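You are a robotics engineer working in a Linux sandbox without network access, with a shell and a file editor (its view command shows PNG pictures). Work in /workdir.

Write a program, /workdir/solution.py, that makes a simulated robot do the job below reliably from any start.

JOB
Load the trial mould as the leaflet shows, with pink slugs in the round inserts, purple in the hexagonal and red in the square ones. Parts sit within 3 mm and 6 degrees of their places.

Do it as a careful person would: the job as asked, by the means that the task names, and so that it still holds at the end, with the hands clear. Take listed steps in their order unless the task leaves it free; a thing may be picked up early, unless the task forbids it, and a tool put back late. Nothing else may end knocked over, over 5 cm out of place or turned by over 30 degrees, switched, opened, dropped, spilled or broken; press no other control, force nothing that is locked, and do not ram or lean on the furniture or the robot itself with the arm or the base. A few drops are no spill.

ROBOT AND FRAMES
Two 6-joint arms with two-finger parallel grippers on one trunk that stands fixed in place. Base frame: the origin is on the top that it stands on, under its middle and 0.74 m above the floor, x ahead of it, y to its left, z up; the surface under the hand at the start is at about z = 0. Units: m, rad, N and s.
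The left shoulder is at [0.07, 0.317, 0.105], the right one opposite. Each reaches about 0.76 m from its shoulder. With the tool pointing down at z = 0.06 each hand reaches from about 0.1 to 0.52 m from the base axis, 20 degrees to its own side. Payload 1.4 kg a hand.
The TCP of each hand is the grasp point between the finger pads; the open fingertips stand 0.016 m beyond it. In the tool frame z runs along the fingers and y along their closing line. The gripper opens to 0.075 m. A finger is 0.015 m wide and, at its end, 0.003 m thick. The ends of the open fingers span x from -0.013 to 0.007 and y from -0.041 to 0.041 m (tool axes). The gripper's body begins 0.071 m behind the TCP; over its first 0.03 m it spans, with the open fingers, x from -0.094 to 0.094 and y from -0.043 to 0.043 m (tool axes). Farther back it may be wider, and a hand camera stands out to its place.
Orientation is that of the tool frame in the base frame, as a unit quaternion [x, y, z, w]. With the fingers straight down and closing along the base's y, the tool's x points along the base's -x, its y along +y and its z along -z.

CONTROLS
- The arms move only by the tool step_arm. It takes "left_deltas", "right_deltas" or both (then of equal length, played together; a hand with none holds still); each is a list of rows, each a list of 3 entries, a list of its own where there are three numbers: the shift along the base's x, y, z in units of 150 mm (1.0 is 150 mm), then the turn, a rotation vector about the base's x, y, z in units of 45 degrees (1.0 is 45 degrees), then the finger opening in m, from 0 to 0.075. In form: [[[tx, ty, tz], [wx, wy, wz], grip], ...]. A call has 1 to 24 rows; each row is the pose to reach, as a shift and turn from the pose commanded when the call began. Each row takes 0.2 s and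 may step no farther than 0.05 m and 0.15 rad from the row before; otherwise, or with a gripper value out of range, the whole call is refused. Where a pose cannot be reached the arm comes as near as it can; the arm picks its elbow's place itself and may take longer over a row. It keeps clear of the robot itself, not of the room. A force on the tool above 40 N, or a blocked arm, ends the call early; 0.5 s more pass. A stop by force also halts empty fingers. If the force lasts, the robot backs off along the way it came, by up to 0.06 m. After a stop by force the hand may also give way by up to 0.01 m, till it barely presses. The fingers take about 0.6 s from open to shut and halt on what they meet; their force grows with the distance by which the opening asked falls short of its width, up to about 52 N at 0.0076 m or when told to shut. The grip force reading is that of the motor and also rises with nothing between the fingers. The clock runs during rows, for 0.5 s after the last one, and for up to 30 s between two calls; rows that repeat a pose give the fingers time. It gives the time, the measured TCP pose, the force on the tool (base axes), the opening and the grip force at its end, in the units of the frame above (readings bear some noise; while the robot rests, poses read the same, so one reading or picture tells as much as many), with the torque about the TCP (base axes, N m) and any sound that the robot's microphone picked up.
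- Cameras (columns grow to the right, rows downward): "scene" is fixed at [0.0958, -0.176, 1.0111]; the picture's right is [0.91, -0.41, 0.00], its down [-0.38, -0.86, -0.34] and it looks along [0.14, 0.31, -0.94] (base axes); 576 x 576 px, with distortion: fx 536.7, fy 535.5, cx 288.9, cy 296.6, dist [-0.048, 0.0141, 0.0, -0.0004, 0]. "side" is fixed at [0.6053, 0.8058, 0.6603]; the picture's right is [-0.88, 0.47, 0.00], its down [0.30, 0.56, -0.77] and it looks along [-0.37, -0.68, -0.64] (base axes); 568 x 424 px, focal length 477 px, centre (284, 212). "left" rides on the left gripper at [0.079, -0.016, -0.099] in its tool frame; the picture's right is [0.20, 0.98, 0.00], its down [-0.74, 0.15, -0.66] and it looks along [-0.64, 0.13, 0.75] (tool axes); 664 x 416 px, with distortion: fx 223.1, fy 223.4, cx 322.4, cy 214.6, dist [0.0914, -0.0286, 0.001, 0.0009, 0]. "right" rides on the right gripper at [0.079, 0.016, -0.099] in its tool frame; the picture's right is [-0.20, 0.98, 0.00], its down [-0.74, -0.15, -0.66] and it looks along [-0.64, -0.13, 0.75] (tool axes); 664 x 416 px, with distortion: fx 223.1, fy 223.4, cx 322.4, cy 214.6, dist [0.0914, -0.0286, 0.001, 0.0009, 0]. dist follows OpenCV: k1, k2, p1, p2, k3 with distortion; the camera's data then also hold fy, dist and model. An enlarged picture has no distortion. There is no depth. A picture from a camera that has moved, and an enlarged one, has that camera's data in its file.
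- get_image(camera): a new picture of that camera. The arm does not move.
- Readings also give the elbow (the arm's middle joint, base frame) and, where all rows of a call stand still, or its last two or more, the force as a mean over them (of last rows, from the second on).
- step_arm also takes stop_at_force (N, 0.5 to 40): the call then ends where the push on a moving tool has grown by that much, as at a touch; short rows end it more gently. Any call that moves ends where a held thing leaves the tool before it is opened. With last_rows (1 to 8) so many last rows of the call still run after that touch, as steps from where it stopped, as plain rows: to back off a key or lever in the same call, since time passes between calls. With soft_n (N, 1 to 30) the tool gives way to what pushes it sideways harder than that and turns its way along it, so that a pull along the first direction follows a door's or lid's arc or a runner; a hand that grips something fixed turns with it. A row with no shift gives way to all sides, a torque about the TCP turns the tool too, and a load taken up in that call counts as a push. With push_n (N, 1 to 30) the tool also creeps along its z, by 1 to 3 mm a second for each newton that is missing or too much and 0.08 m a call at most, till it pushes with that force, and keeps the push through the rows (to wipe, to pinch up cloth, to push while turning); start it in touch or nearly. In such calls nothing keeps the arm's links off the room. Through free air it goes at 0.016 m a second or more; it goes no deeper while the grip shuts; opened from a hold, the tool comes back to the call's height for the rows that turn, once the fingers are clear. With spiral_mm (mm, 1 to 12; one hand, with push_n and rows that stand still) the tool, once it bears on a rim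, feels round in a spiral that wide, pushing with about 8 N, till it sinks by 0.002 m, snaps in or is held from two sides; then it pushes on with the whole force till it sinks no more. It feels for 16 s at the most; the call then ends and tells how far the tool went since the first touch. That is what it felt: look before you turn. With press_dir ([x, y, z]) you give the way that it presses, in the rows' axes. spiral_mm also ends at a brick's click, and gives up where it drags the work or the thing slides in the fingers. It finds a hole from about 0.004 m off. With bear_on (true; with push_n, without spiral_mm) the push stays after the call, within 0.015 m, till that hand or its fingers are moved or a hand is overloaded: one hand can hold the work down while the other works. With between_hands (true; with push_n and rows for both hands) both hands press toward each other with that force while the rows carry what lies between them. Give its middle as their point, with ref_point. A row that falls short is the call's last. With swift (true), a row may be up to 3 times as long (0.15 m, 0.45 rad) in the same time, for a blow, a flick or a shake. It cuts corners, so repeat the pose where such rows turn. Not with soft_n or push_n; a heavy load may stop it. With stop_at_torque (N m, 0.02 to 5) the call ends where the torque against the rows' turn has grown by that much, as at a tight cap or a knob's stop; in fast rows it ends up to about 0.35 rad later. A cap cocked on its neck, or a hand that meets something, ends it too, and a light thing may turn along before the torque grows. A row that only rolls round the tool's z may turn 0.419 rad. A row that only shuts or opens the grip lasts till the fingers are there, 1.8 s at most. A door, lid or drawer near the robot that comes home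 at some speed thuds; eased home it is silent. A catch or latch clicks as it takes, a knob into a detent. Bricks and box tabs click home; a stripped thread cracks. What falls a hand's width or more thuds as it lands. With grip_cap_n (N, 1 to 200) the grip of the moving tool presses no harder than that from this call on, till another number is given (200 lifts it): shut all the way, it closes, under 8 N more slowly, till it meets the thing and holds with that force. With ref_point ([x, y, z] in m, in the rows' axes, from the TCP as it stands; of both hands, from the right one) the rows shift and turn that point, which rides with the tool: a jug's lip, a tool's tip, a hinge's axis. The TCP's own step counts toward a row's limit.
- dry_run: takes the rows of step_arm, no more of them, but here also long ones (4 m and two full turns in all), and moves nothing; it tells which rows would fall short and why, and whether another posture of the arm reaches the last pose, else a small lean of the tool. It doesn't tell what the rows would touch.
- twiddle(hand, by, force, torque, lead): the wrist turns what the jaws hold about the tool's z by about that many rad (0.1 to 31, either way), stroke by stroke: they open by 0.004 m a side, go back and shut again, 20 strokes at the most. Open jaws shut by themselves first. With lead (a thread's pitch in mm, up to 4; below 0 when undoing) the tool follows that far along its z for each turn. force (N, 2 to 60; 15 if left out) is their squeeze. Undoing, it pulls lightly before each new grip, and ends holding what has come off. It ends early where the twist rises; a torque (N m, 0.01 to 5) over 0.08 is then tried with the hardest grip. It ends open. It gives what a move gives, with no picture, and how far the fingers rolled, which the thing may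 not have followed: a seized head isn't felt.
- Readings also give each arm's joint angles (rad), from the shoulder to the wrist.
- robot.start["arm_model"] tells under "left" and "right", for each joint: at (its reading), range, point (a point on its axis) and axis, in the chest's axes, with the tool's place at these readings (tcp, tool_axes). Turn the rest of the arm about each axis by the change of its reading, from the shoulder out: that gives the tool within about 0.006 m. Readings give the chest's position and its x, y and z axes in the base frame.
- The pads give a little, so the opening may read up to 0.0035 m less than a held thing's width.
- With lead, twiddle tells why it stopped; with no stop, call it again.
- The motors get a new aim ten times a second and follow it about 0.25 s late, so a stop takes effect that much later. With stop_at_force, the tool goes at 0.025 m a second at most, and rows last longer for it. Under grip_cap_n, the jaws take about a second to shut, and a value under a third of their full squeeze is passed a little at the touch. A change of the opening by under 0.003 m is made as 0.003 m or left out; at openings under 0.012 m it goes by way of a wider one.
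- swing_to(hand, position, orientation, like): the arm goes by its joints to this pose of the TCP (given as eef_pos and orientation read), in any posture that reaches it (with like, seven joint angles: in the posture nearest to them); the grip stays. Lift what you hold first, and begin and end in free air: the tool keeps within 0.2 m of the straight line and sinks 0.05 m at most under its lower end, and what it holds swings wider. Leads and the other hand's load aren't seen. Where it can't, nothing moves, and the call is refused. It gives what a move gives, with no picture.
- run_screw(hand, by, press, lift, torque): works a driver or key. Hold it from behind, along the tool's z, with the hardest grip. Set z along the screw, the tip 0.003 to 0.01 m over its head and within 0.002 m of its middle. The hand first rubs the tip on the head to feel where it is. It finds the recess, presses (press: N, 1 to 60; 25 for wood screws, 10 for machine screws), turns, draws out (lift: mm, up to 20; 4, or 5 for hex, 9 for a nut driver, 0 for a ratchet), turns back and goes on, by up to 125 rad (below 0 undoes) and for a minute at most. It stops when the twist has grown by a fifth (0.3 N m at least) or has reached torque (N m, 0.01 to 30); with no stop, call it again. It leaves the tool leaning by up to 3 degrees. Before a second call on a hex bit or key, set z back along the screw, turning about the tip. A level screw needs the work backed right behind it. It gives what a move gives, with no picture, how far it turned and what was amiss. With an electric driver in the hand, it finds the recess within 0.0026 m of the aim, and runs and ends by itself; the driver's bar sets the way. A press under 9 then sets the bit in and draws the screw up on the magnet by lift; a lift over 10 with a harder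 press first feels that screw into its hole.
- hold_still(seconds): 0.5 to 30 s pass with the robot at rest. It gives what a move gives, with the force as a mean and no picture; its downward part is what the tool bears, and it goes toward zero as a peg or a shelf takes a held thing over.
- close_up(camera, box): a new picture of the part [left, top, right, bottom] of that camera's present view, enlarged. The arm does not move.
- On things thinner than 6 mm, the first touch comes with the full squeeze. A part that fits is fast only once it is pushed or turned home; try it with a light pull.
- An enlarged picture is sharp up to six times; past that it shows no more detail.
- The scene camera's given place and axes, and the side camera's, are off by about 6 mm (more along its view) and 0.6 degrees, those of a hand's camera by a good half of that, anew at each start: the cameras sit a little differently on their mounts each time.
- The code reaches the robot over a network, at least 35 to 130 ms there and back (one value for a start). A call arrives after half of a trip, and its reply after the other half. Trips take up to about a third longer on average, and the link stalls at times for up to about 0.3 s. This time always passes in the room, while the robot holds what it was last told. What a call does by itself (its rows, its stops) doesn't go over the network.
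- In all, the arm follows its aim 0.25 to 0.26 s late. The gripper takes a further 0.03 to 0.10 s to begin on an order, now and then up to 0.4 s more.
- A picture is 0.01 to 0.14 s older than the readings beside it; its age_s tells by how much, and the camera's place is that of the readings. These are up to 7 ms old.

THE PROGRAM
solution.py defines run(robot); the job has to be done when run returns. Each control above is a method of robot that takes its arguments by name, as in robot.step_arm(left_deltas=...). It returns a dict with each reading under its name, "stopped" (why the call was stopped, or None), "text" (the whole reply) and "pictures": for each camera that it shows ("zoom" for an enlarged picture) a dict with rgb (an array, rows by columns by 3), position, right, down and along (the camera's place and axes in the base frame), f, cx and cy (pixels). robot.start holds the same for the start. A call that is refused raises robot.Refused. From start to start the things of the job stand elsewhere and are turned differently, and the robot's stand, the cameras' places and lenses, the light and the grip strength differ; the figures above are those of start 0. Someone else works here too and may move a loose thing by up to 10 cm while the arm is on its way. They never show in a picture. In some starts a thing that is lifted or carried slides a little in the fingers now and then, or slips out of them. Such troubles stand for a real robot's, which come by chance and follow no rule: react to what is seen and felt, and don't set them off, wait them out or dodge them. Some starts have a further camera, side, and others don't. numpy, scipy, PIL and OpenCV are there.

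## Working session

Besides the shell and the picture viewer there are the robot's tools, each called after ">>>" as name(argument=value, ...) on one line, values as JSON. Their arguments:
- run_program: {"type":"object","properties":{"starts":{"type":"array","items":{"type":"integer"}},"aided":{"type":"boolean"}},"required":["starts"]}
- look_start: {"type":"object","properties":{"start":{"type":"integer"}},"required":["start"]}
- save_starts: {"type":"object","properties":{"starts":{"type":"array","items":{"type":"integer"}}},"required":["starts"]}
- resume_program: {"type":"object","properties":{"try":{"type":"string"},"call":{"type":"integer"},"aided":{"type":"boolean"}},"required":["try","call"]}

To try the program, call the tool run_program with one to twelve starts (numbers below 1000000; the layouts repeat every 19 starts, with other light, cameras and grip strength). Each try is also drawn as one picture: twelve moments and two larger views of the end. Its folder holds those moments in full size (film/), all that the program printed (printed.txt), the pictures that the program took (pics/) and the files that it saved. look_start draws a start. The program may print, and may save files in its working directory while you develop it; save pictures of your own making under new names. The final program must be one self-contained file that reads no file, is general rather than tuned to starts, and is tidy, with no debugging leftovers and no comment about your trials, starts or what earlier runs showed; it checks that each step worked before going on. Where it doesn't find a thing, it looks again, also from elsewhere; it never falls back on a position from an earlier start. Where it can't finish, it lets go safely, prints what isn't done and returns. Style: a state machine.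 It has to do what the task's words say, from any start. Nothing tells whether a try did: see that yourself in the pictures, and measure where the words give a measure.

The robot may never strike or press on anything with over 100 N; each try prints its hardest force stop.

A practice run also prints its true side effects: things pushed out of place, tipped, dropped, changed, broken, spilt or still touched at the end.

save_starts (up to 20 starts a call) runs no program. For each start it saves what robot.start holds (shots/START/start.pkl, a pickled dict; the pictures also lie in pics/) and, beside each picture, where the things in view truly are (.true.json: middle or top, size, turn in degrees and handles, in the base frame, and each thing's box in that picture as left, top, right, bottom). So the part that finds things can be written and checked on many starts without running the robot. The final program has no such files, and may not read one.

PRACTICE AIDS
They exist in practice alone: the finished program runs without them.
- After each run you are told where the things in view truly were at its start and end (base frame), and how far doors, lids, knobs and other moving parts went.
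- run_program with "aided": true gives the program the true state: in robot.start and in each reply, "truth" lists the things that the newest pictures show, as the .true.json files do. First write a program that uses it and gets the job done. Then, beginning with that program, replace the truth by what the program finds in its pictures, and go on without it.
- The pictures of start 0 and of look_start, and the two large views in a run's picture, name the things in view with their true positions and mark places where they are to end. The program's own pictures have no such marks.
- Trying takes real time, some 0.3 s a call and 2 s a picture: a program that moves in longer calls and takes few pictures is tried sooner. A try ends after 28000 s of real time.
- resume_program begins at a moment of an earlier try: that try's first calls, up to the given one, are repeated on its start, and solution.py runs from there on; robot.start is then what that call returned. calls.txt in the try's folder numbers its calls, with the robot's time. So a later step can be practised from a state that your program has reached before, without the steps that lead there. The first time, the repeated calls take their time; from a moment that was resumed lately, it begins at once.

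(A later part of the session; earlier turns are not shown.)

```bash
cd /workdir; cat dev/src/d_parts.py dev/src/e_view.py
```

```text
# ---------------------------------------------------------------------------- the kit and the gripper

# Ranges of hue (degrees), saturation and value.
COLOURS = {"green": ((100, 180), (0.15, 0.7), (0.15, 1)), "steel": ((0, 360), (0, 0.2), (0.3, 1)),
           "white": ((0, 360), (0, 0.18), (0.6, 1)), "black": ((0, 360), (0, 1), (0, 0.27)),
           "wood": ((22, 42), (0.3, 0.68), (0.3, 1)), "brass": ((37, 95), (0.55, 1), (0.15, 1)),
           "copper": ((9, 36), (0.62, 1), (0.15, 1)), "pink": ((-38, 8), (0.18, 0.55), (0.35, 1)),
           "purple": ((255, 315), (0.25, 1), (0.12, 1)), "red": ((-14, 9), (0.56, 1), (0.2, 1))}


@dataclass(eq=False)
class Kind:
    """A kind of thing.  Lengths are in mm."""
    name: str
    shape: Shape
    colour: str
    patch: tuple            # half length, half width and height of what shows the colour
    host: "Kind" = None     # what it is put on
    seats: list = ()        # its places on the host
    entry: float = 0        # how far it slides into or on to its seat
    width: float = 0        # its width between the fingers, along its x axis
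    hold: float = 0         # height at which the pads take it
    slack: float = 0        # how far above its seat it is let go, to keep the fingertips off the rim
    squeeze: float = 25     # grip force in N
    sunk: float = 0         # how deep it stands in the rack
    leans: tuple = ()       # leans in degrees at which it can lie after a fall

    @property
    def large(self):
        return self.shape.radius > 50 * MM


def places(points, z):
    return [flat_pose(x * MM, y * MM, z * MM) for x, y in points]


CORNERS = [(x, y) for x in (-86, 86) for y in (-50, 50)]
POCKETS = [("round", ROUND, 16, "brass", "pink", [(-50, -28), (-50, 28)]),
           ("hexagonal", 6, 15, "steel", "purple", [(0, -28), (0, 28)]),
           ("square", 4, 14, "copper", "red", [(50, -28), (50, 28)])]

MOULD = Kind("mould", Shape([bar(4, 64, 0, 28, longer=36)] + [hole(ROUND, 5.4, 1, 28, at) for at in CORNERS]
                            + [hole(sides, half + 0.5, 1, 28, at) for _, sides, half, _, _, points in POCKETS for at in points],
                            spacing=3 * MM), "steel", (100, 64, 28))
RACK = Kind("rack", Shape([bar(4, 30, 0, 28, longer=95)], 2, 3 * MM), "wood", (125, 30, 28))
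TRAY = Kind("tray", Shape([bar(4, 64, 0, 4, longer=33)], 2, 3 * MM), "white", (97, 64, 4))
INSERTS = [Kind(f"{name} insert", Shape([bar(sides, half, 0, 28, (1.2, 0.6)), hole(ROUND, 10.2, 1.5, 28)], sides, 1.5 * MM),
                colour, (15, 15, 26 if colour == "steel" else 16), MOULD, places(points, 14),
                entry=14, width=2 * half, hold=22, slack=1, leans=(90, 180))
           for name, sides, half, colour, _, points in POCKETS]
SLUGS = [Kind(f"{colour} slug", Shape([bar(ROUND, 9, 0, 22, (1, 1.2))], ROUND, 1.5 * MM), colour, (9, 9, 15), MOULD,
              places(points, 30), entry=12, width=18, hold=18, slack=3, squeeze=10, leans=(90,))
         for _, _, _, _, colour, points in POCKETS]
PIN = Kind("guide pin", Shape([lathe(ROUND, [(0, 0), (3.5, 0), (4.7, 1.8), (4.7, 16.2), (8.8, 16.2), (8.8, 40.3), (8.1, 41),
                                            (4.8, 41), (4.8, 53), (3.5, 57), (0, 57)])], ROUND, 1.5 * MM),
           "black", (9, 9, 42), MOULD, places(CORNERS, 11.8), entry=16.2, width=17.6, hold=30, sunk=16.2, leans=(90,))
LID = Kind("lid", Shape([bar(4, 64, 0, 7.5, longer=36), bar(4, 10, 7.5, 33, longer=22), hole(ROUND, 3.5, 1, 33)]
                        + [hole(ROUND, 5.4, 0.8, 7.5, at) for at in CORNERS], 2, 3 * MM),
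           "steel", (100, 64, 7), MOULD, places([(0, 0)], 52.8), entry=16, width=64, hold=20, squeeze=50)
DIAL = Kind("thermometer", Shape([lathe(ROUND, [(0, 0), (2, 0), (3, 1.5), (3, 20), (18.9, 20), (18.9, 32.2), (17.9, 33.3), (0, 33.3)]),
                                  hole(ROUND, 17.1, 0.01, 33.8)], ROUND),
            "steel", (18, 18, 41), LID, places([(0, 0)], 13), entry=20, width=37.8, hold=29.5, sunk=20, leans=(50, 90, 180))

STEPS = [INSERTS, SLUGS, [PIN], [LID], [DIAL]]
KINDS = [MOULD, LID, RACK, TRAY, DIAL, PIN, *SLUGS, *INSERTS]

# Sections of a finger in the tool frame: z, front, back, outer and inner face (mm).
FINGER = [(-55, 5.3, -92, 26.4, 1.1), (-24.3, 5.6, -41.2, 13.3, 1.7), (-10.9, 5.7, -29.5, 7.7, 0.9),
          (2.6, 5.7, -17.2, 5.3, 0), (16, 6, -5, 2.8, 0)]
PALM = hull(np.array([(x, y, z) for x in (12, -95) for y in (-70, 70) for z in (-54, -130)]) * MM)
PAD = np.array([0, 0, 10 * MM])


def finger(side, opening):
    rings = [[(x, side * (y + opening / MM / 2), z)
              for x, y in ((front, inner), (front, outer), (back, outer / 2), (back, inner))][::side]
             for z, front, back, outer, inner in FINGER]
    return Loft(np.array([*rings, np.tile(np.mean(rings[-1], 0), (4, 1))]) * MM, creased=False)


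def hand_blocks(opening):
    """The fingers and the palm, in the tool frame."""
    return finger(1, opening).blocks() + finger(-1, opening).blocks() + [PALM]


def hand_points(opening, camera):
    """Points all over the fingers, palm, wrist and camera, in the tool frame."""
    points = [(x, y, z) for x in np.linspace(-94, 12, 5) for y in np.linspace(-43, 43, 5) for z in (-71, -105)]
    points += [(-44 + 35 * np.cos(a), 35 * np.sin(a), z) for a in np.arange(6) * np.pi / 3 for z in (-150, -200)]
    points += [camera / MM + (x, y, z) for x in (-45, -18, 18) for y in (-20, 20) for z in (-18, 14)]
    for side in (-1, 1):
        for z in (16, 11, 6, 0, -6, -13, -20, -30, -42, -55):
            front, back, outer, inner = (np.interp(z, *np.array(FINGER)[:, [0, k]].T) for k in range(1, 5))
            points += [(x, side * (y + opening / MM / 2), z)
                       for x, y in ((front, inner), (front, outer), (back, outer / 2), (back, inner))]
        points += [(x, side * (y + opening / MM / 2), z)
                   for x, z in ((-48, -24), (-60, -31), (-76, -35), (-92, -39)) for y in (0, 10)]
    return np.array(points) * MM


# ---------------------------------------------------------------------------- pictures and fitting

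class View:
    """A picture with its lens, the camera's pose and the blocks that hide parts of the scene."""

    def __init__(self, picture, camera, blocks=()):
        self.picture, self.rgb, self.camera, self.blocks = picture, picture["rgb"], camera, list(blocks)
        self.size = np.array(self.rgb.shape[1::-1])
        self.focal = np.array([picture["f"], picture.get("fy", picture["f"])])
        self.centre = np.array([picture["cx"], picture["cy"]]) - 0.5
        self.distortion = np.array(picture.get("dist", np.zeros(5)), float)
        self.tone = cv2.GaussianBlur(self.rgb.astype(np.float32) / 255, (0, 0), 0.7)
        self.hsv = cv2.cvtColor(self.tone, cv2.COLOR_RGB2HSV)
        self.fields = {}

    @property
    def eye(self):
        return self.camera[:3, 3]

    def project(self, points):
        local = (np.asarray(points) - self.eye) @ self.camera[:3, :3]
        depth = np.maximum(local[..., 2], 1e-4)
        x, y = local[..., 0] / depth, local[..., 1] / depth
        k1, k2, p1, p2, k3 = self.distortion
        square = np.minimum(x * x + y * y, 3.0)
        gain = 1 + square * (k1 + square * (k2 + square * k3))
        return np.stack([x * gain + 2 * p1 * x * y + p2 * (square + 2 * x * x),
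                         y * gain + p1 * (square + 2 * y * y) + 2 * p2 * x * y], -1) * self.focal + self.centre

    def rays(self, pixels):
        ideal = cv2.undistortPoints(((np.reshape(pixels, (-1, 1, 2)) - self.centre) / self.focal),
                                    np.eye(3), self.distortion)[:, 0]
        return unit(np.column_stack([ideal, np.ones(len(ideal))])) @ self.camera[:3, :3].T

    def on_plane(self, pixels, z):
        rays = self.rays(pixels)
        return self.eye + rays * ((z - self.eye[2]) / np.minimum(rays[:, 2], -1e-3))[:, None]

    def inside(self, pixels, border=3):
        return ((pixels > border) & (pixels < self.size - 1 - border)).all(-1)

    def sees(self, points, blocks=()):
        return self.inside(self.project(points)) & ~hidden(points, self.eye, self.blocks + list(blocks), 1 * MM)

    def scale_at(self, point):
        """Pixels per metre at a point."""
        return self.focal[0] / max((point - self.eye) @ self.camera[:3, 2], 0.03)

    @staticmethod
    def sample(image, pixels):
        pixels = pixels.astype(np.float32)
        return cv2.remap(image, pixels[..., 0], pixels[..., 1], cv2.INTER_LINEAR, borderMode=cv2.BORDER_REPLICATE)

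    def tint(self, colour):
        """A picture that is 1 where this one has the colour, else 0."""
        (first, last), (pale, rich), (dark, bright) = COLOURS[colour]
        hue, saturation, value = np.moveaxis(self.hsv, -1, 0)
        return (((hue - first) % 360 <= last - first) & (saturation >= pale) & (saturation <= rich)
                & (value >= dark) & (value <= bright)).astype(np.float32)

    @cached_property
    def open(self):
        """A picture that is 1 where the view is not blocked."""
        pixels = np.dstack(np.meshgrid(*(np.arange(2.0, size, 4) for size in self.size)))
        blocked = hidden(self.eye + self.rays(pixels), self.eye, self.blocks, 2 * MM)
        return cv2.resize(1 - blocked.reshape(pixels.shape[:2]).astype(np.float32), tuple(self.size))

    def from_above(self, colour, points):
        """How much of a colour a grid of points shows, and which of them are in view."""
        pixels = self.project(points)
        return self.sample(self.tint(colour), pixels), (self.sample(self.open, pixels) > 0.9) & self.inside(pixels)

    def share(self, colour, shape, where):
        """The share of a shape's open silhouette that has a colour."""
        area = np.zeros(self.rgb.shape[:2], np.float32)
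        for piece in shape.pieces:
            cv2.fillConvexPoly(area, cv2.convexHull(self.project(apply(where, piece)).round().astype(np.int32)), 1)
        return (self.tint(colour) * area * self.open).sum() / max((area * self.open).sum(), 1)

    def edge_field(self, blur):
        """Edge strength as a vector at twice the edge normal's angle, spread over about blur pixels."""
        level = max(0, round(2 * np.log2(max(blur, 1))))
        if not self.fields:
            gx, gy = (cv2.Sobel(np.sqrt(self.tone), cv2.CV_32F, *order) / 8 for order in ((1, 0), (0, 1)))
            doubled = np.dstack([(gx * gx - gy * gy).sum(2), 2 * (gx * gy).sum(2)])
            power = length(doubled)[..., None]
            self.fields[None] = doubled / (power + 0.02 ** 2)
        if level not in self.fields:
            self.fields[level] = cv2.GaussianBlur(self.fields[None], (0, 0), 2 ** (level / 2))
        return self.fields[level]


class Outline:
    """The visible edge points of a shape at some pose in a view, and how they move with the pose."""

    def __init__(self, view, shape, where, blocks=()):
        eye = apply(inverse(where), view.eye)
        points, tangents, weights = shape.edges_facing(eye)
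        keep = ~hidden(points + 2 * MM * unit(eye - points), eye, shape.blocks, -0.1 * MM)
        self.whole = weights[keep].sum()
        keep[keep] = view.sees(apply(where, points[keep]), blocks)
        points, tangents, self.weights = points[keep], tangents[keep], weights[keep]
        world = apply(where, points)
        self.pixels = view.project(world)
        slide = np.stack([view.project(world + 1e-5 * axis) - self.pixels for axis in where[:3, :3].T], -1) / 1e-5
        self.motion = np.concatenate([slide, np.cross((points - shape.middle)[:, None], slide)], -1)
        run = np.einsum("nij,nj->ni", slide, tangents)
        self.scale = view.scale_at(apply(where, shape.middle))
        self.weights = self.weights * np.minimum(length(run) / self.scale, 1)
        self.along = unit(run)
        self.across = self.along[:, ::-1] * [1, -1]

    def support(self, view, steps, blur):
        """Mean edge support after each of many small changes of pose."""
        every = max(1, len(self.pixels) // 150)
        across, weights = self.across[::every], self.weights[::every]
        moved = self.pixels[::every] + (steps @ self.motion[::every].reshape(-1, 6).T).reshape(len(steps), -1, 2)
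        doubled = np.column_stack([across[:, 0] ** 2 - across[:, 1] ** 2, 2 * across[:, 0] * across[:, 1]])
        values = view.sample(view.edge_field(blur), moved) * view.inside(moved, 0)[..., None]
        return values.reshape(len(steps), -1) @ (doubled * weights[:, None]).ravel() / weights.sum()

    def match(self, view, reach):
        """Distance to the likeliest picture edge across each point, and how clear that edge is."""
        offsets = np.arange(-reach - 1.5, reach + 1.51, 0.5)
        line = self.pixels[:, None] + offsets[:, None] * self.across[:, None]
        profile = sum(view.sample(view.tone, line + k * self.along[:, None]) for k in (-1.2, 0, 1.2)) / 3
        slope = length((profile[:, 3:] - profile[:, :-3]) / np.sqrt(profile.mean(1, keepdims=True) + 0.01)) / 3
        offsets = offsets[1:-2] + 0.25
        peaks = (slope[:, 1:-1] >= slope[:, :-2]) & (slope[:, 1:-1] > slope[:, 2:])
        appeal = peaks * np.sqrt(slope[:, 1:-1]) * np.exp(-(offsets[1:-1] / reach) ** 2)
        rows, best = np.arange(len(slope)), appeal.argmax(1) + 1
        left, top, right = (slope[rows, best + k] for k in (-1, 0, 1))
        distance = offsets[best] + np.clip(0.25 * (left - right) / np.minimum(left - 2 * top + right, -1e-9), -0.5, 0.5)
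        return distance, top ** 2 / (top ** 2 + 0.015 ** 2) * (appeal.max(1) > 0)


@dataclass
class Fit:
    """A fitted pose: the share of edges found, the share of them in view, and the information gained."""
    where: np.ndarray
    quality: float = 0.0
    seen: float = 0.0
    information: np.ndarray = field(default_factory=lambda: np.zeros((6, 6)))


def spread(shift, rise, lean, yaw):
    """Standard deviations of a pose, from mm and degrees."""
    return np.array([shift * MM, shift * MM, rise * MM, lean * DEG, lean * DEG, yaw * DEG]) + 1e-6


def refine(views, shape, start, prior, sigma, blocks=(), reaches=(2.0, 1.2, 0.7, 0.5, 0.4)):
    """Pull a shape's edges on to those in the pictures, looking less far (mm) in each round."""
    where = start
    for reach in reaches:
        slopes, distances, weights, widths, seen = [], [], [], [], 0.0
        for view in views:
            outline = Outline(view, shape, where, blocks)
            if len(outline.pixels) < 8:
                continue
            pixels = max(reach * MM * outline.scale, 1.5)
            distance, clarity = outline.match(view, pixels)
            noise = np.hypot(0.35, 0.08 * MM * outline.scale)
            slopes.append(np.einsum("ni,nij->nj", outline.across, outline.motion) / noise)
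            distances.append(distance / noise)
            weights.append(np.column_stack([outline.weights, clarity]))
            widths.append(np.full(len(distance), max(0.3 * pixels / noise, 1.0)))
            seen = max(seen, outline.weights.sum() / outline.whole)
        if not slopes:
            return Fit(where)
        slopes, distances, weights, widths = map(np.concatenate, (slopes, distances, weights, widths))
        drift, step = step_between(prior, where, shape.middle), np.zeros(6)
        for _ in range(5):
            trust = weights.prod(1) / (4 * MM) / (1 + ((distances - slopes @ step) / widths) ** 2) ** 1.5
            information = slopes.T @ (slopes * trust[:, None])
            step = np.linalg.solve(information + np.diag(sigma ** -2), slopes.T @ (trust * distances) - drift / sigma ** 2)
        where = nudged(where, step, shape.middle)
    found = weights.prod(1) * np.exp(-0.5 * ((distances - slopes @ step) / 2.0) ** 2)
    return Fit(where, found.sum() / weights[:, 0].sum(), seen, information)


def locate(views, shape, guesses, sigma, blocks=(), tries=600, keep=3):
    """Best fit of a shape near any of the guessed poses, each uncertain by sigma."""
    random, view, leads = np.random.default_rng(0), views[0], []
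    play = max(sigma[:3].max(), sigma[3:5].max() * shape.radius / 2)
    for guess in guesses:
        outline = Outline(view, shape, guess, blocks)
        if len(outline.pixels) < 8:
            continue
        steps, size = np.zeros((1, 6)), 1.0
        while True:
            blur = max(0.4 * size * play, 0.5 * MM) * outline.scale
            steps = np.vstack([steps, steps[random.integers(len(steps), size=tries)]
                               + random.normal(size=(tries, 6)) * sigma * size])
            score = outline.support(view, steps, blur) * np.exp(-0.02 * ((steps / sigma) ** 2).sum(1))
            steps, size = steps[np.argsort(-score)[:12]], size / 2
            if size * play < 0.4 * MM:
                break
        leads.append((score.max(), nudged(guess, steps[0], shape.middle), guess))
    leads.sort(key=lambda lead: -lead[0])
    fits = [refine(views, shape, start, guess, sigma, blocks) for _, start, guess in leads[:keep]]
    return max(fits, key=lambda fit: fit.quality * min(fit.seen, 0.5), default=Fit(guesses[0]))
```

```bash
cd /workdir; cat dev/src/f_kin.py dev/src/g_hand.py dev/src/h_bench.py
```

```text
# ---------------------------------------------------------------------------- kinematics and calibration

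class Linkage:
    """The arm's geometry.  Angles: swing, shoulder, elbow, wrist pitch, wrist side tilt and roll."""

    LOW = np.array([-2.4, -1.53, 0.42, -1.53, -1.53, -2.05])
    HIGH = np.array([2.4, 2.05, 3.05, 1.53, 1.53, 2.05])

    def __init__(self, model, chest):
        points, axes = np.array(model["point"]) + chest, np.array(model["axis"])
        self.foot = points[0] * [1, 1, 0]
        self.shoulder = np.array([length(points[1, :2] - points[0, :2]), 0, points[1, 2]])
        self.upper, self.fore = length(points[3] - points[1]), length(points[4] - points[3])
        self.crank = model["at"][3] - np.arccos(unit(points[3] - points[1]) @ unit(points[4] - points[3]))
        wrist = points[5] + axes[5] * ((points[6] - points[5]) @ axes[5])
        self.drop = length(wrist - points[4])
        self.tool = np.array(model["tool_axes"]) @ (np.array(model["tcp"]) + chest - wrist)

    def joints(self, angles):
        """Places of the shoulder, elbow, pitch joint and wrist, and the tool's rotation."""
        swing, shoulder, elbow, pitch, side, roll = np.moveaxis(angles, -1, 0)
        plane, places = about(2, swing), [np.broadcast_to(self.shoulder, angles.shape[:-1] + (3,))]
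        for link, angle in ((self.upper, shoulder), (self.fore, shoulder + elbow - self.crank),
                            (self.drop, shoulder + elbow + pitch)):
            places.append(places[-1] + link * np.stack([np.sin(angle), 0 * angle, np.cos(angle)], -1))
        rotation = plane @ about(1, shoulder + elbow + pitch - np.pi) @ about(0, side) @ about(2, roll) @ DOWN
        return [self.foot + np.einsum("...ij,...j->...i", plane, place) for place in places], rotation

    def forward(self, angles):
        places, rotation = self.joints(angles)
        return pose(places[-1] + rotation @ self.tool, rotation)

    def solve(self, tool):
        """Angles for tool poses; out of reach, the elbow comes out straight."""
        wrist = tool[..., :3, 3] - tool[..., :3, :3] @ self.tool - self.foot
        swing = np.arctan2(wrist[..., 1], wrist[..., 0])
        local = about(2, -swing) @ tool[..., :3, :3] @ DOWN
        tilt = np.arctan2(-local[..., 0, 2], local[..., 2, 2])
        out = length(wrist[..., :2]) - self.drop * np.sin(tilt) - self.shoulder[0]
        up = wrist[..., 2] + self.drop * np.cos(tilt) - self.shoulder[2]
        bend = np.arccos(np.clip((out ** 2 + up ** 2 - self.upper ** 2 - self.fore ** 2)
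                                 / (2 * self.upper * self.fore), -1, 1))
        shoulder = np.arctan2(out, up) - np.arctan2(self.fore * np.sin(bend), self.upper + self.fore * np.cos(bend))
        elbow = bend + self.crank
        return np.stack([swing, shoulder, elbow, np.pi - tilt - shoulder - elbow,
                         -np.arcsin(np.clip(local[..., 1, 2], -1, 1)),
                         np.arctan2(local[..., 1, 0], local[..., 1, 1])], -1)


class Calibration:
    """The joints' zero errors and the camera's place on the hand, from views of the mould and the fingers."""

    SIGMA = np.r_[np.array([0.01, 2, 2, 5, 3, 5]) * DEG, spread(3.5, 3.5, 0.35, 0.35), 2 * MM]
    PLAY = np.array([0.03, 0.05, 0.05, 0.15, 0.2, 0.2]) * DEG

    def __init__(self, linkage, nominal_mount):
        self.linkage, self.nominal_mount = linkage, nominal_mount
        self.values = np.zeros(13)
        self.sightings, self.fingers = [], []

    def true_tool(self, reading, values=None):
        values = self.values if values is None else values
        return raised(self.linkage.forward(self.linkage.solve(reading) + values[:6]), values[12])

    def angles_for(self, tool):
        return self.linkage.solve(raised(tool, -self.values[12])) - self.values[:6]

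    def reading_for(self, tool):
        return self.linkage.forward(self.angles_for(tool))

    def mount(self, values=None):
        values = self.values if values is None else values
        return nudged(self.nominal_mount, values[6:12], np.zeros(3))

    def add_fingers(self, camera, fit):
        """A fit of the fingers' outline, which ties the camera to the tool."""
        covariance = np.linalg.inv(fit.information + np.eye(6)) + np.diag(spread(0.8, 0.8, 0.6, 0.6) ** 2)
        self.fingers.append((inverse(camera) @ fit.where, np.linalg.cholesky(np.linalg.inv(covariance)).T))

    def add_sighting(self, reading, camera, fit):
        """A fit of the mould, weighted by its information and by the play in the joints."""
        angles, relative = self.linkage.solve(reading), inverse(camera) @ fit.where
        wobble = self.linkage.forward(angles + np.diag(self.PLAY)) @ inverse(self.linkage.forward(angles))
        play = step_between(fit.where, wobble @ fit.where, MOULD.shape.middle)
        covariance = np.linalg.inv(fit.information + np.eye(6)) + play.T @ play + np.diag(spread(0.15, 0.15, 0.05, 0.05) ** 2)
        self.sightings.append((reading, relative, np.linalg.cholesky(np.linalg.inv(covariance)).T))

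    def solve(self, mould):
        """Update the calibration; returns the mould's pose in the corrected frame."""
        readings, relatives, weights = map(np.array, zip(*self.sightings))

        def residuals(x):
            seen = self.true_tool(readings, x) @ self.mount(x) @ relatives
            errors = step_between(seen, flat_pose(x[13], x[14], 0, x[15]), MOULD.shape.middle)
            fingers = [weight @ step_between(self.mount(x) @ relative, np.eye(4), np.zeros(3))
                       for relative, weight in self.fingers]
            return np.concatenate([np.einsum("nij,nj->ni", weights, errors).ravel(), *fingers, x[:13] / self.SIGMA])

        start = np.r_[self.values, mould[0, 3], mould[1, 3], yaw_of(mould)]
        result = least_squares(residuals, start, x_scale=0.01, loss="soft_l1", f_scale=2.0)
        self.values = result.x[:13]
        return flat_pose(result.x[13], result.x[14], 0, result.x[15])


def camera_pose(picture):
    axes = np.column_stack([picture["right"], picture["down"], picture["along"]])
    return pose(picture["position"], Rotation.from_matrix(axes).as_matrix())


# ---------------------------------------------------------------------------- the hand

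def aim(position, heading, tilt=0.0):
    """Tool poses that face along a heading, with the fingers tilted forward from straight down."""
    return pose(position, about(2, heading) @ about(1, -tilt) @ DOWN)


class Hand:
    """One arm with its gripper and camera.  Poses are in the calibrated frame."""

    WIDE = 0.075

    def __init__(self, robot, side):
        self.robot, self.side = robot, side
        self.note(robot.start)
        self.linkage = Linkage(robot.start["arm_model"][side], robot.start["chest position"])
        self.lens = robot.start["pictures"][side]
        self.calibration = Calibration(self.linkage, inverse(self.reading) @ camera_pose(self.lens))
        self.opening = min(self.width, self.WIDE)

    def note(self, reply):
        rotation = Rotation.from_quat(reply[f"{self.side}_orientation"]).as_matrix()
        self.reading, self.width = pose(reply[f"{self.side}_eef_pos"], rotation), reply[f"{self.side}_grip_width"]
        self.force = np.array(reply[f"{self.side}_contact_force"])
        return reply.get("stopped")

    @property
    def tool(self):
        return self.calibration.true_tool(self.reading)

    def azimuth(self, point):
        offset = point[..., :2] - self.linkage.foot[:2]
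        return np.arctan2(offset[..., 1], offset[..., 0])

    def station(self, radius, azimuth, z, swivel=0.0, tilt=0.0):
        """A tool pose given about the arm's foot."""
        return flat_pose(*self.linkage.foot, azimuth) @ aim((radius, 0, z), swivel, tilt)

    def rows(self, path):
        goals = self.calibration.reading_for(np.array(path))
        shifts, turns = goals[:, :3, 3] - self.reading[:3, 3], rotvec(goals @ inverse(self.reading))
        return {f"{self.side}_deltas": [[list(shift / 0.15), list(turned / (45 * DEG)), self.opening]
                                        for shift, turned in zip(shifts, turns)]}

    def follow(self, path, pace=35 * MM, **options):
        """Move through some poses at a pace per row; returns why the arm stopped early, or None."""
        start, steps = self.tool, []
        for goal in path:
            step = step_between(start, goal, np.zeros(3))
            count = int(max(length(step[:3]) / pace, length(step[3:]) / (3.6 * pace))) + 1
            steps += list(nudged(start, np.outer(np.arange(1, count + 1) / count, step), np.zeros(3)))
            start = goal
        for first in range(0, len(steps), 24):
            if stopped := self.note(self.robot.step_arm(**self.rows(steps[first:first + 24]), **options)):
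                return stopped
        return None

    def can_follow(self, path):
        """Whether the robot finds all of a path in reach and clear of itself."""
        chosen = np.unique(np.linspace(0, len(path) - 1, 20).round().astype(int))
        return "every row is in reach" in self.robot.dry_run(**self.rows(np.array(path)[chosen]))["text"]

    def set_fingers(self, opening, **options):
        self.opening = opening
        self.note(self.robot.step_arm(**{f"{self.side}_deltas": [[[0, 0, 0], [0, 0, 0], opening]] * 2}, **options))

    def view(self, picture):
        self.reading = camera_pose(picture) @ inverse(self.calibration.nominal_mount)
        return View(picture, self.tool @ self.calibration.mount(), placed(hand_blocks(self.width), self.tool))

    def look(self):
        return self.view(self.robot.get_image(camera=self.side)["pictures"][self.side])

    def zoom(self, point, radius):
        """An enlarged view of what lies within a radius of a point."""
        whole = View(self.lens, self.tool @ self.calibration.mount())
        half = np.clip(radius * whole.scale_at(point), whole.size[1] / 12, whole.size[1] / 2) * whole.size / whole.size[1]
        corner = np.clip(whole.project(point) - half, 0, whole.size - 2 * half)
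        reply = self.robot.close_up(camera=self.side, box=[int(v) for v in (*corner, *(corner + 2 * half))])
        return self.view(reply["pictures"]["zoom"])


# ---------------------------------------------------------------------------- what is on the bench

CELL = 4 * MM
GRID = np.dstack([*np.meshgrid(np.arange(-0.2, 0.85, CELL), np.arange(-0.95, 0.95, CELL), indexing="ij"), np.zeros((263, 475))])


@dataclass(eq=False)
class Thing:
    """A thing that has been found; a seated one is placed relative to its host."""
    kind: Kind
    local: np.ndarray
    host: "Thing" = None
    seat: int = None

    @property
    def where(self):
        return self.host.where @ self.local if self.host else self.local

    @property
    def middle(self):
        return apply(self.where, self.kind.shape.middle)

    @property
    def level(self):
        """The height of a large thing's face."""
        return (self.local[2, 3] if self.host else 0.0) + self.kind.patch[2] * MM

    def move(self, where):
        if self.host:
            self.host.move(where @ inverse(self.local))
        else:
            self.local = where

    def covers(self, points, margin=0.0):
        """Which points lie over or under it."""
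        corners = apply(self.where, self.kind.shape.points)[:, :2]
        sides = hull(corners)
        return (points[..., :2] @ sides[:, :2].T + sides[:, 2]).max(-1) < margin


def patch_kernel(kind, yaw):
    """A filter that answers to a patch of the kind's size with nothing of that colour around it."""
    half, rim = np.array(kind.patch[:2]) * MM, 16 * MM
    span = np.arange(-int((length(half) + rim) / CELL) - 1, int((length(half) + rim) / CELL) + 2) * CELL
    local = np.dstack(np.meshgrid(span, span, indexing="ij")) @ about(2, yaw)[:2, :2]
    beyond = (np.abs(local) - half).max(-1) if kind.large else length(local) - half[0]
    inner, ring = beyond < 0, (beyond > CELL) & (beyond < CELL + rim)
    return (inner / inner.sum() - ring / ring.sum()).astype(np.float32)


def leads(view, kind, count):
    """Level poses, at the height of the kind's patch, at which a view shows something of its size and colour."""
    points = GRID + kind.patch[2] * MM * UP
    share, seen = view.from_above(kind.colour, points)
    share = np.where(seen, share, 0.4).astype(np.float32)
    yaws = np.arange(0, 180, 6) * DEG if kind.large else [0.0]
    answers = np.array([cv2.filter2D(share, -1, patch_kernel(kind, yaw)) for yaw in yaws])
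    best, result = answers.max(0) * (seen | kind.large), []
    while len(result) < count and best.max() > 0.3:
        i, j = np.unravel_index(best.argmax(), best.shape)
        result.append(flat_pose(*points[i, j], yaws[answers[:, i, j].argmax()]))
        best[length(points - points[i, j]) < (kind.patch[0] + 16) * MM] = 0
    return result


def stances(kind, fallen):
    """Poses in which a part can rest on a level surface, with its middle over the origin."""
    shape, result = kind.shape, []
    for lean in (0, *(kind.leans if fallen else ())):
        if lean % 180:
            yaws = np.arange(0, 360, 20)
        else:
            yaws = np.arange(0, 360 / shape.symmetry, 180 if kind.large else 15)
        for rotation in about(2, yaws * DEG) @ about(1, lean * DEG):
            result.append(pose((*-(rotation @ shape.middle)[:2], -(shape.points @ rotation[2]).min()), rotation))
    return result


def signed_distance(area):
    """Distance of each cell from an area, negative inside it; specks do not count."""
    area = cv2.morphologyEx(area.astype(np.uint8), cv2.MORPH_OPEN, np.ones((6, 6), np.uint8))
    return (cv2.distanceTransform(1 - area, cv2.DIST_L2, 5) - cv2.distanceTransform(area, cv2.DIST_L2, 5)) * CELL


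class Bench:
    """The things found so far, and a map of the rest: bare top, the sloping leaflet and anything else."""

    def __init__(self, foot):
        self.things = []
        self.bare, self.paper = length(GRID - foot) < 0.125, np.zeros(GRID.shape[:2], bool)
        self.distances = np.ones((*GRID.shape[:2], 2), np.float32)

    def all(self, *kinds):
        return [thing for thing in self.things if thing.kind in kinds]

    def one(self, kind):
        return next(iter(self.all(kind)), None)

    def missing(self, kind):
        return max(len(kind.seats), 1) - len(self.all(kind))

    def free_seats(self, kind):
        taken = [thing.seat for thing in self.all(kind)]
        return [seat for seat in range(len(kind.seats)) if seat not in taken]

    def seat_pose(self, kind, seat):
        return self.one(kind.host).where @ kind.seats[seat]

    def shape_of(self, thing):
        """A thing's shape with all that is seated on it."""
        return thing.kind.shape.joined([(self.shape_of(part), part.local) for part in self.things if part.host is thing])

    def blocks(self, but=None):
        """What hides the view, apart from one thing and what is seated on it."""
        return [block for thing in self.things if thing is not but and (but is None or thing.host is not but)
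                for block in placed(thing.kind.shape.blocks, thing.where)]

    def top(self):
        return max((apply(thing.where, thing.kind.shape.points)[:, 2].max() for thing in self.things), default=0.07)

    def support(self, point):
        """The height at which a part would rest at a point, and the kind of thing that would carry it."""
        under = [(thing.level, thing.kind) for thing in self.things if thing.kind.large and thing.covers(point)]
        return max(under, key=lambda pair: pair[0], default=(0.0, None))

    def explains(self, view, point):
        """Whether the line of sight through a point meets a small thing that is known already."""
        sight = unit(point - view.eye)
        return any(length(np.cross(thing.middle - view.eye, sight)) < thing.kind.shape.radius + 8 * MM
                   for thing in self.things if not thing.kind.large)

    def add(self, thing):
        """Enter a thing, unless one that is more surely recognised has its place; those less so give way."""
        rivals = [other for other in self.things if other.kind.large == thing.kind.large and not thing.host
                  and (other.covers(thing.middle) or thing.covers(other.middle))]
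        if all(KINDS.index(thing.kind) < KINDS.index(other.kind) and not other.host for other in rivals):
            self.things = [other for other in self.things if other not in rivals] + [thing]
            self.bare |= thing.covers(GRID, 12 * MM)

    def forget(self, *things):
        self.things = [thing for thing in self.things if thing not in things and thing.host not in things]

    def forget_loose(self):
        self.forget(*(thing for thing in self.things if not thing.host and thing.kind is not MOULD))

    def chart(self, view):
        """Add what a view shows of the bench top to the map."""
        green, seen = view.from_above("green", GRID)
        white, _ = view.from_above("steel", GRID)
        self.bare |= seen & (green > 0.5) & (length(GRID - view.eye) < 0.7)
        self.paper |= cv2.blur(white * seen, (7, 7)) > 0.4
        self.distances = np.dstack([signed_distance(~self.bare), signed_distance(~self.bare & ~self.paper)])

    def room_from_things(self, points):
        """Distance of points from the bench top and from the known things."""
        room = points[..., 2].copy()
        for thing in self.things:
            near = length(points - thing.middle) < thing.kind.shape.radius + 50 * MM
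            nearby = points[near]
            for planes in placed(thing.kind.shape.blocks, thing.where):
                room[near] = np.minimum(room[near], (nearby @ planes[:, :3].T + planes[:, 3]).max(-1))
        return room

    def room_from_others(self, points):
        """Distance of points from all else, which is taken to be tall; paper is taken to lean back."""
        cells = np.clip(((points[..., :2] - GRID[0, 0, :2]) / CELL).round().astype(int), 0, np.array(GRID.shape[:2]) - 1)
        anything, upright = np.moveaxis(self.distances[cells[..., 0], cells[..., 1]], -1, 0)
        return np.minimum(anything + 0.5 * points[..., 2], upright)

    def guesses(self, view, kind, lead, fallen):
        """Poses in which a thing of a kind may rest on the line of sight through a lead."""
        if kind.large:
            return [levelled(lead, 0.0) @ stance for stance in stances(kind, fallen)]
        pixel, result = view.project(lead[:3, 3]), []
        for level in sorted({0.0, *(thing.level for thing in self.things if thing.kind.large)}):
            for stance in stances(kind, fallen):
                upright = stance[2, 2] > 0.99
                stance = raised(stance, level - upright * kind.sunk * MM)
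                height = apply(stance, kind.shape.middle)[2] if fallen else kind.patch[2] * MM
                point = view.on_plane(pixel, height)[0]
                face, under = self.support(point)
                if abs(face - level) < MM and (under is RACK or not (upright and kind.sunk)):
                    result.append(shifted(stance, point * [1, 1, 0]))
        return result
```

```bash
cd /workdir; cat dev/src/i_plan.py dev/src/j_loader.py
```

```text
# ---------------------------------------------------------------------------- planning

TILTS = np.arange(-180, 180, 5) * DEG


def twins(kind):
    """The turns about a part's axis that leave it looking the same."""
    count = min(kind.shape.symmetry, 24)
    return pose(rotation=about(2, np.arange(count) * 2 * np.pi / count))


def grips(kind):
    """Tool poses in a part's frame, by tilt and twin, with the pads on either side of its axis."""
    return twins(kind) @ (aim((0, 0, kind.hold * MM), np.pi / 2, TILTS) @ pose(-PAD))[:, None]


def open_for(kind, extra):
    return min((kind.width + extra) * MM, Hand.WIDE)


class Planner:
    """Chooses grips, places and routes that suit the arm's joints and keep the hand off everything."""

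    def __init__(self, hand, bench):
        self.hand, self.bench = hand, bench

    def body(self, opening, load):
        """Points of the hand and of its load in the tool frame, and the room that each should have."""
        points = hand_points(opening, self.hand.calibration.mount()[:3, 3])
        if load is not None:
            points = np.vstack([points, load])
        return points, np.minimum(3.5 * MM + 0.15 * length(points[:, ::2] - (0, 16 * MM)), 18 * MM)

    def lifted(self, tools, load=None):
        """Tool poses raised until the hand and its load pass over everything on the bench."""
        lowest = apply(tools, self.body(Hand.WIDE, load)[0])[..., 2].min(-1)
        return raised(tools, np.maximum(max(self.bench.top(), 0.05) + 15 * MM - lowest, 0))

    def room_from_arm(self, points, angles):
        """Distance of points from the arm's own pedestal and upper arm."""
        (shoulder, elbow, *_), _ = self.hand.linkage.joints(angles)
        foot, rooms = np.broadcast_to(self.hand.linkage.foot, shoulder.shape), []
        for start, end, radius in ((foot, foot + 0.1 * UP, 0.06), (shoulder, elbow, 0.03)):
            offset, axis = points - start[:, None], (end - start)[:, None]
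            share = np.clip((offset * axis).sum(-1) / (axis * axis).sum(-1), 0, 1)
            rooms.append(length(offset - share[..., None] * axis) - radius)
        return np.minimum(*rooms)

    def strain(self, tools):
        """How near tool poses bring the joints to their ends; infinite beyond them."""
        angles = self.hand.calibration.angles_for(tools)
        play = np.minimum(angles - Linkage.LOW, Linkage.HIGH - angles)
        cost = 0.6 * (np.clip(1 - play / 0.3, 0, 1) ** 2).sum(-1) + angles[..., 4:] ** 2 @ (0.3, 0.05)
        return np.where(play.min(-1) > 0, cost, np.inf)

    def cost(self, tools, opening, load=None):
        """How awkward and how tight tool poses are; infinite where they cannot be taken."""
        cost = self.strain(tools)
        cost[tools[..., 2, 2] > -0.3] = np.inf
        valid = np.isfinite(cost)
        if valid.any():
            body, wanted = self.body(opening, load)
            points = apply(tools[valid], body)
            known = (self.bench.room_from_things(points) / wanted).min(-1)
            vague = (np.minimum(self.bench.room_from_others(points),
                                self.room_from_arm(points, self.hand.calibration.angles_for(tools[valid]))) / wanted).min(-1)
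            cost[valid] += np.where(known > 0.15, 3 * np.clip(1 - known, 0, 1) ** 2, np.inf) + np.maximum(1 - vague, 0) ** 2
        return cost

    def route(self, start, goal, load=None):
        """Tool poses from above one pose to above another, straight in the joints or by way of open ground."""
        linkage, ends = self.hand.linkage, self.lifted(np.array([start, goal]), load)
        hubs = [self.hand.station(0.22, self.hand.azimuth(end[:3, 3]), 0.15) for end in ends]
        options = []
        for via in ([], hubs[:1], hubs[1:], hubs):
            angles = linkage.solve(np.array([ends[0], *via, ends[1]]))
            legs = [np.linspace(first, last, int(np.abs(last - first).max() / 0.08) + 2)[1:]
                    for first, last in zip(angles, angles[1:])]
            path = self.lifted(linkage.forward(np.vstack([angles[:1], *legs])), load)
            cost = np.minimum(self.cost(path, self.hand.opening, load), 50)
            options.append((cost[1:].max() + 0.3 * len(via), path))
        return list(min(options, key=lambda option: option[0])[1])

    def feasible(self, tool, load=None):
        return self.hand.can_follow([*self.route(self.hand.tool, tool, load), tool])

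    def placings(self, kind, targets, tools):
        """Tool poses, and their costs, that let a part go at any twin of the targets.

        The tools are given in the part's frame; the results are indexed by tool, target and twin."""
        goals = raised(targets, kind.slack * MM)[:, None] @ twins(kind) @ tools[:, None, None]
        cost = self.cost(goals, open_for(kind, 8))
        valid = np.isfinite(cost)
        cost[valid] += 0.5 * self.strain(raised(goals[valid], max(self.bench.top() + 15 * MM - targets[:, 2, 3].min(), 0)))
        return goals, cost

    def grip(self, thing, targets):
        """The best grip on a thing that also serves to put it at one of the targets, or None."""
        kind, options = thing.kind, grips(thing.kind)
        tools = thing.where @ options
        taking = self.cost(tools, open_for(kind, 14))
        valid = np.isfinite(taking)
        taking[valid] += 0.5 * self.strain(raised(tools[valid], max(self.bench.top() + 15 * MM - thing.where[2, 3], 0)))
        usable = np.isfinite(taking).any(1)
        if not usable.any():
            return None
        goals, putting = self.placings(kind, targets, options[usable, 0])
        putting = putting.reshape(len(goals), -1)
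        total = taking[usable] + (putting.min(1) + 0.5 * (TILTS[usable] - 10 * DEG) ** 2)[:, None]
        for _ in range(12):
            tilt, twin = np.unravel_index(total.argmin(), total.shape)
            if np.isinf(total[tilt, twin]):
                break
            if self.feasible(tools[usable][tilt, twin]):
                return options[usable][tilt, twin]
            total[max(tilt - 1, 0):tilt + 2, twin] = np.inf
        return None

    def place(self, kind, hold, targets):
        """The index of the target at which to put a held part and the twin to put it in, or None."""
        goals, cost = self.placings(kind, targets, inverse(hold)[None])
        load = apply(hold, kind.shape.points[::7])
        for index in np.argsort(cost[0], None)[:12]:
            target, twin = np.unravel_index(index, cost.shape[1:])
            if np.isfinite(cost[0, target, twin]) and self.feasible(goals[0, target, twin], load):
                return target, twins(kind)[twin]
        return None


# ---------------------------------------------------------------------------- the job

class Setback(Exception):
    """A step did not work."""


class State(Enum):
    FIND_MOULD = auto()
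    CALIBRATE = auto()
    SURVEY = auto()
    CHOOSE = auto()
    PICK = auto()
    CARRY = auto()
    SEAT = auto()
    CHECK = auto()
    RECOVER = auto()
    GIVE_UP = auto()
    FINISH = auto()
    DONE = auto()


class Loader:
    """The state machine.  Each state is the method of its name, which returns the next state."""

    PATIENCE = 8
    # Views of the mould for the calibration: height, swivel and tilt.
    CALIBRATION_VIEWS = [(0.15, 0, 0), (0.12, 50, 0), (0.11, 80, 20), (0.11, 0, 0), (0.12, -50, 0), (0.11, -80, 20), (0.10, 0, 10)]
    # Views of the bench: radius, azimuth and tilt.
    SURVEY_VIEWS = [(0.145, 0, 0), (0.145, -30, 0), (0.145, -60, 0), (0.3, -50, 18), (0.3, -17, 18), (0.3, 17, 18),
                    (0.3, 50, 18), (0.145, 60, 0), (0.145, 30, 0)]

    def __init__(self, robot):
        self.robot = robot
        self.hand = self.bench = self.planner = None
        self.part = None        # the thing being handled
        self.grip = None        # the tool's planned pose in the part's frame
        self.hold = None        # the part's pose in the tool frame, while it is held
        self.seat_index = None
        self.twin = None
        self.setbacks = self.searches = 0

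    def run(self):
        state = State.FIND_MOULD
        while state is not State.DONE:
            try:
                state = getattr(self, state.name.lower())()
            except (Setback, self.robot.Refused) as trouble:
                print(f"{state.name}: {trouble}")
                self.setbacks += 1
                if state in (State.GIVE_UP, State.FINISH):
                    state = State.FINISH if state is State.GIVE_UP else State.DONE
                else:
                    state = State.RECOVER if self.setbacks < self.PATIENCE else State.GIVE_UP

    # ------------------------------------------------------------------------ moving

    @property
    def load(self):
        return None if self.hold is None else apply(self.hold, self.part.kind.shape.points[::7])

    def holding(self):
        return abs(self.hand.width - self.part.kind.width * MM) < 4 * MM

    def move(self, path, pace=35 * MM):
        stopped = self.hand.follow(path, pace)
        if self.hold is not None and not self.holding():
            raise Setback(f"the {self.part.kind.name} has left the fingers")
        if stopped:
            raise Setback(f"the arm stopped: {stopped}")

    def rise(self):
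        """Lift the hand straight up, gently at first, until it is clear of everything."""
        height = self.planner.lifted(self.hand.tool, self.load)[2, 3] - self.hand.tool[2, 3]
        if height > 5 * MM:
            self.move(raised(self.hand.tool, np.array([*(step for step in np.array([5, 12, 22]) * MM if step < height), height])), 22 * MM)

    def travel(self, goal):
        """Go to a pose, or to above it where it is low."""
        self.rise()
        self.move(self.planner.route(self.hand.tool, goal, self.load)[1:])

    def miss(self, goal):
        """How far the hand is from a pose: the worst sideways error of the fingertips and the load, and the turn."""
        points = np.vstack([PAD] if self.hold is None else [PAD, self.load])
        error = apply(goal, points) - apply(self.hand.tool, points)
        return length(error * (1, 1, 0.3)).max()

    def settle(self, goal, tolerance):
        for _ in range(3):
            if self.miss(goal) > tolerance:
                self.move([goal], 15 * MM)

    def lower(self, goal, force=8):
        """Go down to a pose until the hand meets something; returns the height that is left."""
        self.hand.follow([goal], 3 * MM, stop_at_force=force)
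        return self.hand.tool[2, 3] - goal[2, 3]

    # ------------------------------------------------------------------------ looking

    def blocks(self, but=None):
        held = [] if self.hold is None else placed(self.part.kind.shape.blocks, self.hand.tool @ self.hold)
        return self.bench.blocks(but) + held

    def close_view(self, kind, where):
        if kind.large:
            return self.hand.look()
        return self.hand.zoom(apply(where, kind.shape.middle), kind.shape.height / 2 + 20 * MM)

    def sight(self, thing, views, sigma):
        """A thing's pose in some views if it is about where it was, else None."""
        fit = locate(views, self.bench.shape_of(thing), [thing.where], sigma, self.blocks(thing))
        note("sight", thing.kind.name, fit, thing.where, views[0].share(thing.kind.colour, thing.kind.shape, fit.where))
        return fit.where if fit.quality > 0.5 and fit.seen > 0.05 else None

    def recognise(self, view, kind, guesses, sigma, shape=None, but=None):
        fit = locate([view], shape or kind.shape, guesses, sigma, self.blocks(but))
        share = view.share(kind.colour, kind.shape, fit.where)
        note("recognise", kind.name, fit, None, share)
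        return fit.where if fit.quality > 0.6 and fit.seen > (0.6 if kind.large else 0.45) and share > 0.35 else None

    def scan(self, fallen):
        """Look for all that is missing in the present view."""
        bench, wide = self.bench, self.hand.look()
        for kind in KINDS:
            for lead in leads(wide, kind, 3 if kind.large else 8) if bench.missing(kind) else ():
                point = lead[:3, 3]
                if not bench.missing(kind) or length(point - wide.eye) > 0.5 or not kind.large and bench.explains(wide, point):
                    continue
                if guesses := bench.guesses(wide, kind, lead, fallen):
                    view = wide if kind.large else self.hand.zoom(point, kind.shape.height / 2 + 25 * MM)
                    where = self.recognise(view, kind, guesses, spread(6, 1.5, 0.7, 3 if kind.large else 6))
                    if where is not None:
                        bench.add(Thing(kind, where))
        bench.chart(wide)

    def measure_hold(self, view, sigma):
        kind, tool = self.part.kind, self.hand.tool
        fit = locate([view], kind.shape, [tool @ self.hold], sigma, self.bench.blocks())
        note("hold", kind.name, fit, tool @ self.hold, 0)
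        if fit.quality < 0.5:
            raise Setback(f"the {kind.name} cannot be made out in the fingers")
        self.hold = inverse(tool) @ fit.where

    # ------------------------------------------------------------------------ states

    def find_mould(self):
        """Choose the arm that has the mould before it."""
        picture = self.robot.start["pictures"]["scene"]
        scene = View(picture, camera_pose(picture))
        hints = [lead[:3, 3] for lead in leads(scene, MOULD, 1)]
        for side in ("left", "right") if hints and hints[0][1] > 0 else ("right", "left"):
            self.hand = Hand(self.robot, side)
            self.bench = Bench(self.hand.linkage.foot)
            self.planner = Planner(self.hand, self.bench)
            self.hand.opening = Hand.WIDE
            self.move([raised(self.hand.tool, max(0.16 - self.hand.tool[2, 3], 0))])
            for radius, azimuth in ((0.145, 0), (0.145, 25), (0.145, -25), (0.22, 0)):
                self.travel(self.hand.station(radius, azimuth * DEG, 0.16))
                view = self.hand.look()
                for lead in leads(view, MOULD, 2):
                    guesses = [guess @ flat_pose(0, 0, 0, yaw * DEG) for yaw in (-5, 0, 5)
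                               for guess in self.bench.guesses(view, MOULD, lead, False)]
                    where = self.recognise(view, MOULD, guesses, spread(10, 8, 4, 3))
                    if where is not None:
                        self.bench.add(Thing(MOULD, levelled(where, 0)))
                        return State.CALIBRATE
        return State.GIVE_UP

    def calibrate(self):
        """Look at the mould and the fingers from several sides, and correct the arm's model by them."""
        hand, calibration, mould = self.hand, self.hand.calibration, self.bench.one(MOULD)
        azimuth = hand.azimuth(mould.middle)
        for height, swivel, tilt in self.CALIBRATION_VIEWS:
            self.travel(hand.station(0.21, azimuth, height, swivel * DEG, tilt * DEG))
            view = hand.look()
            fingers = locate([View(view.picture, view.camera, placed([PALM], hand.tool))],
                             Shape([finger(1, hand.width), finger(-1, hand.width)]), [hand.tool], spread(3.5, 3.5, 0.35, 0.35))
            if fingers.quality > 0.7:
                calibration.add_fingers(view.camera, fingers)
            rough = len(calibration.sightings) < 3
            fit = locate([view], MOULD.shape, [mould.where @ flat_pose(0, 0, 0, yaw * DEG) for yaw in ((-6, 0, 6) if rough else (0,))],
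                         spread(15, 6, 4, 3) if rough else spread(3, 2, 1, 1), tries=2000)
            note("calibrate", "%.2f" % fingers.quality, fit, mould.where, 0)
            if fit.quality > 0.55:
                calibration.add_sighting(hand.reading, view.camera, fit)
                mould.move(calibration.solve(mould.where))
        if len(calibration.sightings) < 6:
            self.setbacks += 10
            return State.FIND_MOULD if self.setbacks < self.PATIENCE else State.GIVE_UP
        return State.SURVEY

    def survey(self):
        """Look over the bench; later searches also allow for parts that have fallen."""
        self.hand.opening = Hand.WIDE
        for radius, azimuth, tilt in self.SURVEY_VIEWS:
            self.travel(self.hand.station(radius, (azimuth + 12 * (self.searches % 3 == 1) - 12 * (self.searches % 3 == 2)) * DEG, 0.16, 0, tilt * DEG))
            self.scan(fallen=self.searches > 0)
        self.searches += 1
        return State.CHOOSE

    def choose(self):
        """Take the next part of the first step that is not complete, the farthest one first."""
        bench = self.bench
        bench.one(MOULD).move(levelled(bench.one(MOULD).where, 0))
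        step = next((step for step in STEPS if any(bench.free_seats(kind) for kind in step)), None)
        if step is None:
            return State.FINISH
        loose = [thing for thing in bench.all(*step) if not thing.host]
        for thing in sorted(loose, key=lambda thing: -length(thing.middle - self.hand.linkage.foot)):
            seats = np.array([bench.seat_pose(thing.kind, seat) for seat in bench.free_seats(thing.kind)])
            self.part, self.grip = thing, self.planner.grip(thing, seats)
            if self.grip is not None:
                return State.PICK
        return State.SURVEY if self.searches < 3 else State.GIVE_UP

    def pick(self):
        part, kind, hand = self.part, self.part.kind, self.hand
        hand.opening = open_for(kind, 14)
        self.travel(part.where @ self.grip)
        for _ in range(4):
            where = self.sight(part, [self.close_view(kind, part.where)], spread(4, 3, 1, 4))
            if where is None:
                self.bench.forget_loose()
                raise Setback(f"the {kind.name} is not where it was")
            part.move(where)
            hover = raised(where @ self.grip, (kind.shape.height / MM - kind.hold + 14) * MM)
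            near = self.miss(hover) < 4 * MM
            self.settle(hover, (1.2 if near else 4) * MM)
            if near:
                break
        if self.lower(part.where @ self.grip) > 3 * MM:
            raise Setback(f"the fingers met something above the {kind.name}")
        hand.set_fingers(0.0, grip_cap_n=kind.squeeze)
        note("grip", kind.name, hand.width)
        if not self.holding():
            hand.set_fingers(open_for(kind, 14))
            raise Setback(f"the fingers missed the {kind.name}")
        self.hold = inverse(hand.tool) @ part.where
        self.bench.forget(part)
        self.rise()
        return State.CARRY

    def carry(self):
        kind, bench = self.part.kind, self.bench
        self.measure_hold(self.close_view(kind, self.hand.tool @ self.hold), spread(2, 2, 3, 3))
        seats = bench.free_seats(kind)
        choice = self.planner.place(kind, self.hold, np.array([bench.seat_pose(kind, seat) for seat in seats]))
        if choice is None:
            return State.GIVE_UP
        self.seat_index, self.twin = seats[choice[0]], choice[1]
        self.travel(self.goal())
        return State.SEAT

    def goal(self):
        return self.bench.seat_pose(self.part.kind, self.seat_index) @ self.twin @ inverse(self.hold)

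    def seat(self):
        kind, hand, host = self.part.kind, self.hand, self.bench.one(self.part.kind.host)
        for attempt in range(5):
            views = [hand.look()]
            if not kind.large:
                views.append(hand.zoom(apply(hand.tool @ self.hold, (0, 0, 0)), 45 * MM))
            self.measure_hold(views[-1], spread(2, 2, 3, 3))
            where = self.sight(host, views, spread(3, 1.5, 0.7, 1.5))
            if where is None:
                raise Setback(f"the {host.kind.name} is not where it was")
            host.move(where)
            hover = raised(self.goal(), (kind.entry + 5) * MM)
            note("miss", self.miss(hover) / MM)
            near = self.miss(hover) < 2.5 * MM
            self.settle(hover, (1.2 if kind.large else 0.7 if near else 2) * MM)
            if near:
                break
        goal = raised(self.goal(), (kind.slack - 1) * MM)
        left = self.lower(goal)
        note("left", left / MM, hand.force, self.miss(raised(goal, left)) / MM)
        if 3 * MM < left < (kind.entry - kind.slack) * MM:
            left = self.lower(raised(hand.tool, -left), 12)
            note("left2", left / MM, hand.force)
        if left > (kind.entry - kind.slack - 3) * MM:
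            raise Setback(f"the {kind.name} stands on the rim")
        hand.set_fingers(open_for(kind, 8))
        self.hold = None
        self.part = Thing(kind, kind.seats[self.seat_index], host, self.seat_index)
        self.bench.add(self.part)
        self.rise()
        return State.CHECK

    def check(self):
        part = self.part
        where = self.sight(part, [self.close_view(part.kind, part.where)], spread(2, 2, 3, 3))
        if where is None or length(where[:3, 3] - part.where[:3, 3]) > 3 * MM:
            self.bench.forget(part)
            raise Setback(f"the {part.kind.name} is not in its place")
        return State.CHOOSE

    def recover(self):
        if self.hold is not None and not self.holding():
            self.hold = None
        self.rise()
        return State.CARRY if self.hold is not None else State.SURVEY

    def give_up(self):
        return State.FINISH

    def finish(self):
        self.travel(self.hand.station(0.2, 0, 0.16))
        for step in STEPS:
            for kind in step:
                if empty := len(self.bench.free_seats(kind)):
                    print(f"Not done: {empty} x {kind.name}")
        return State.DONE


def run(robot):
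    Loader(robot).run()
```

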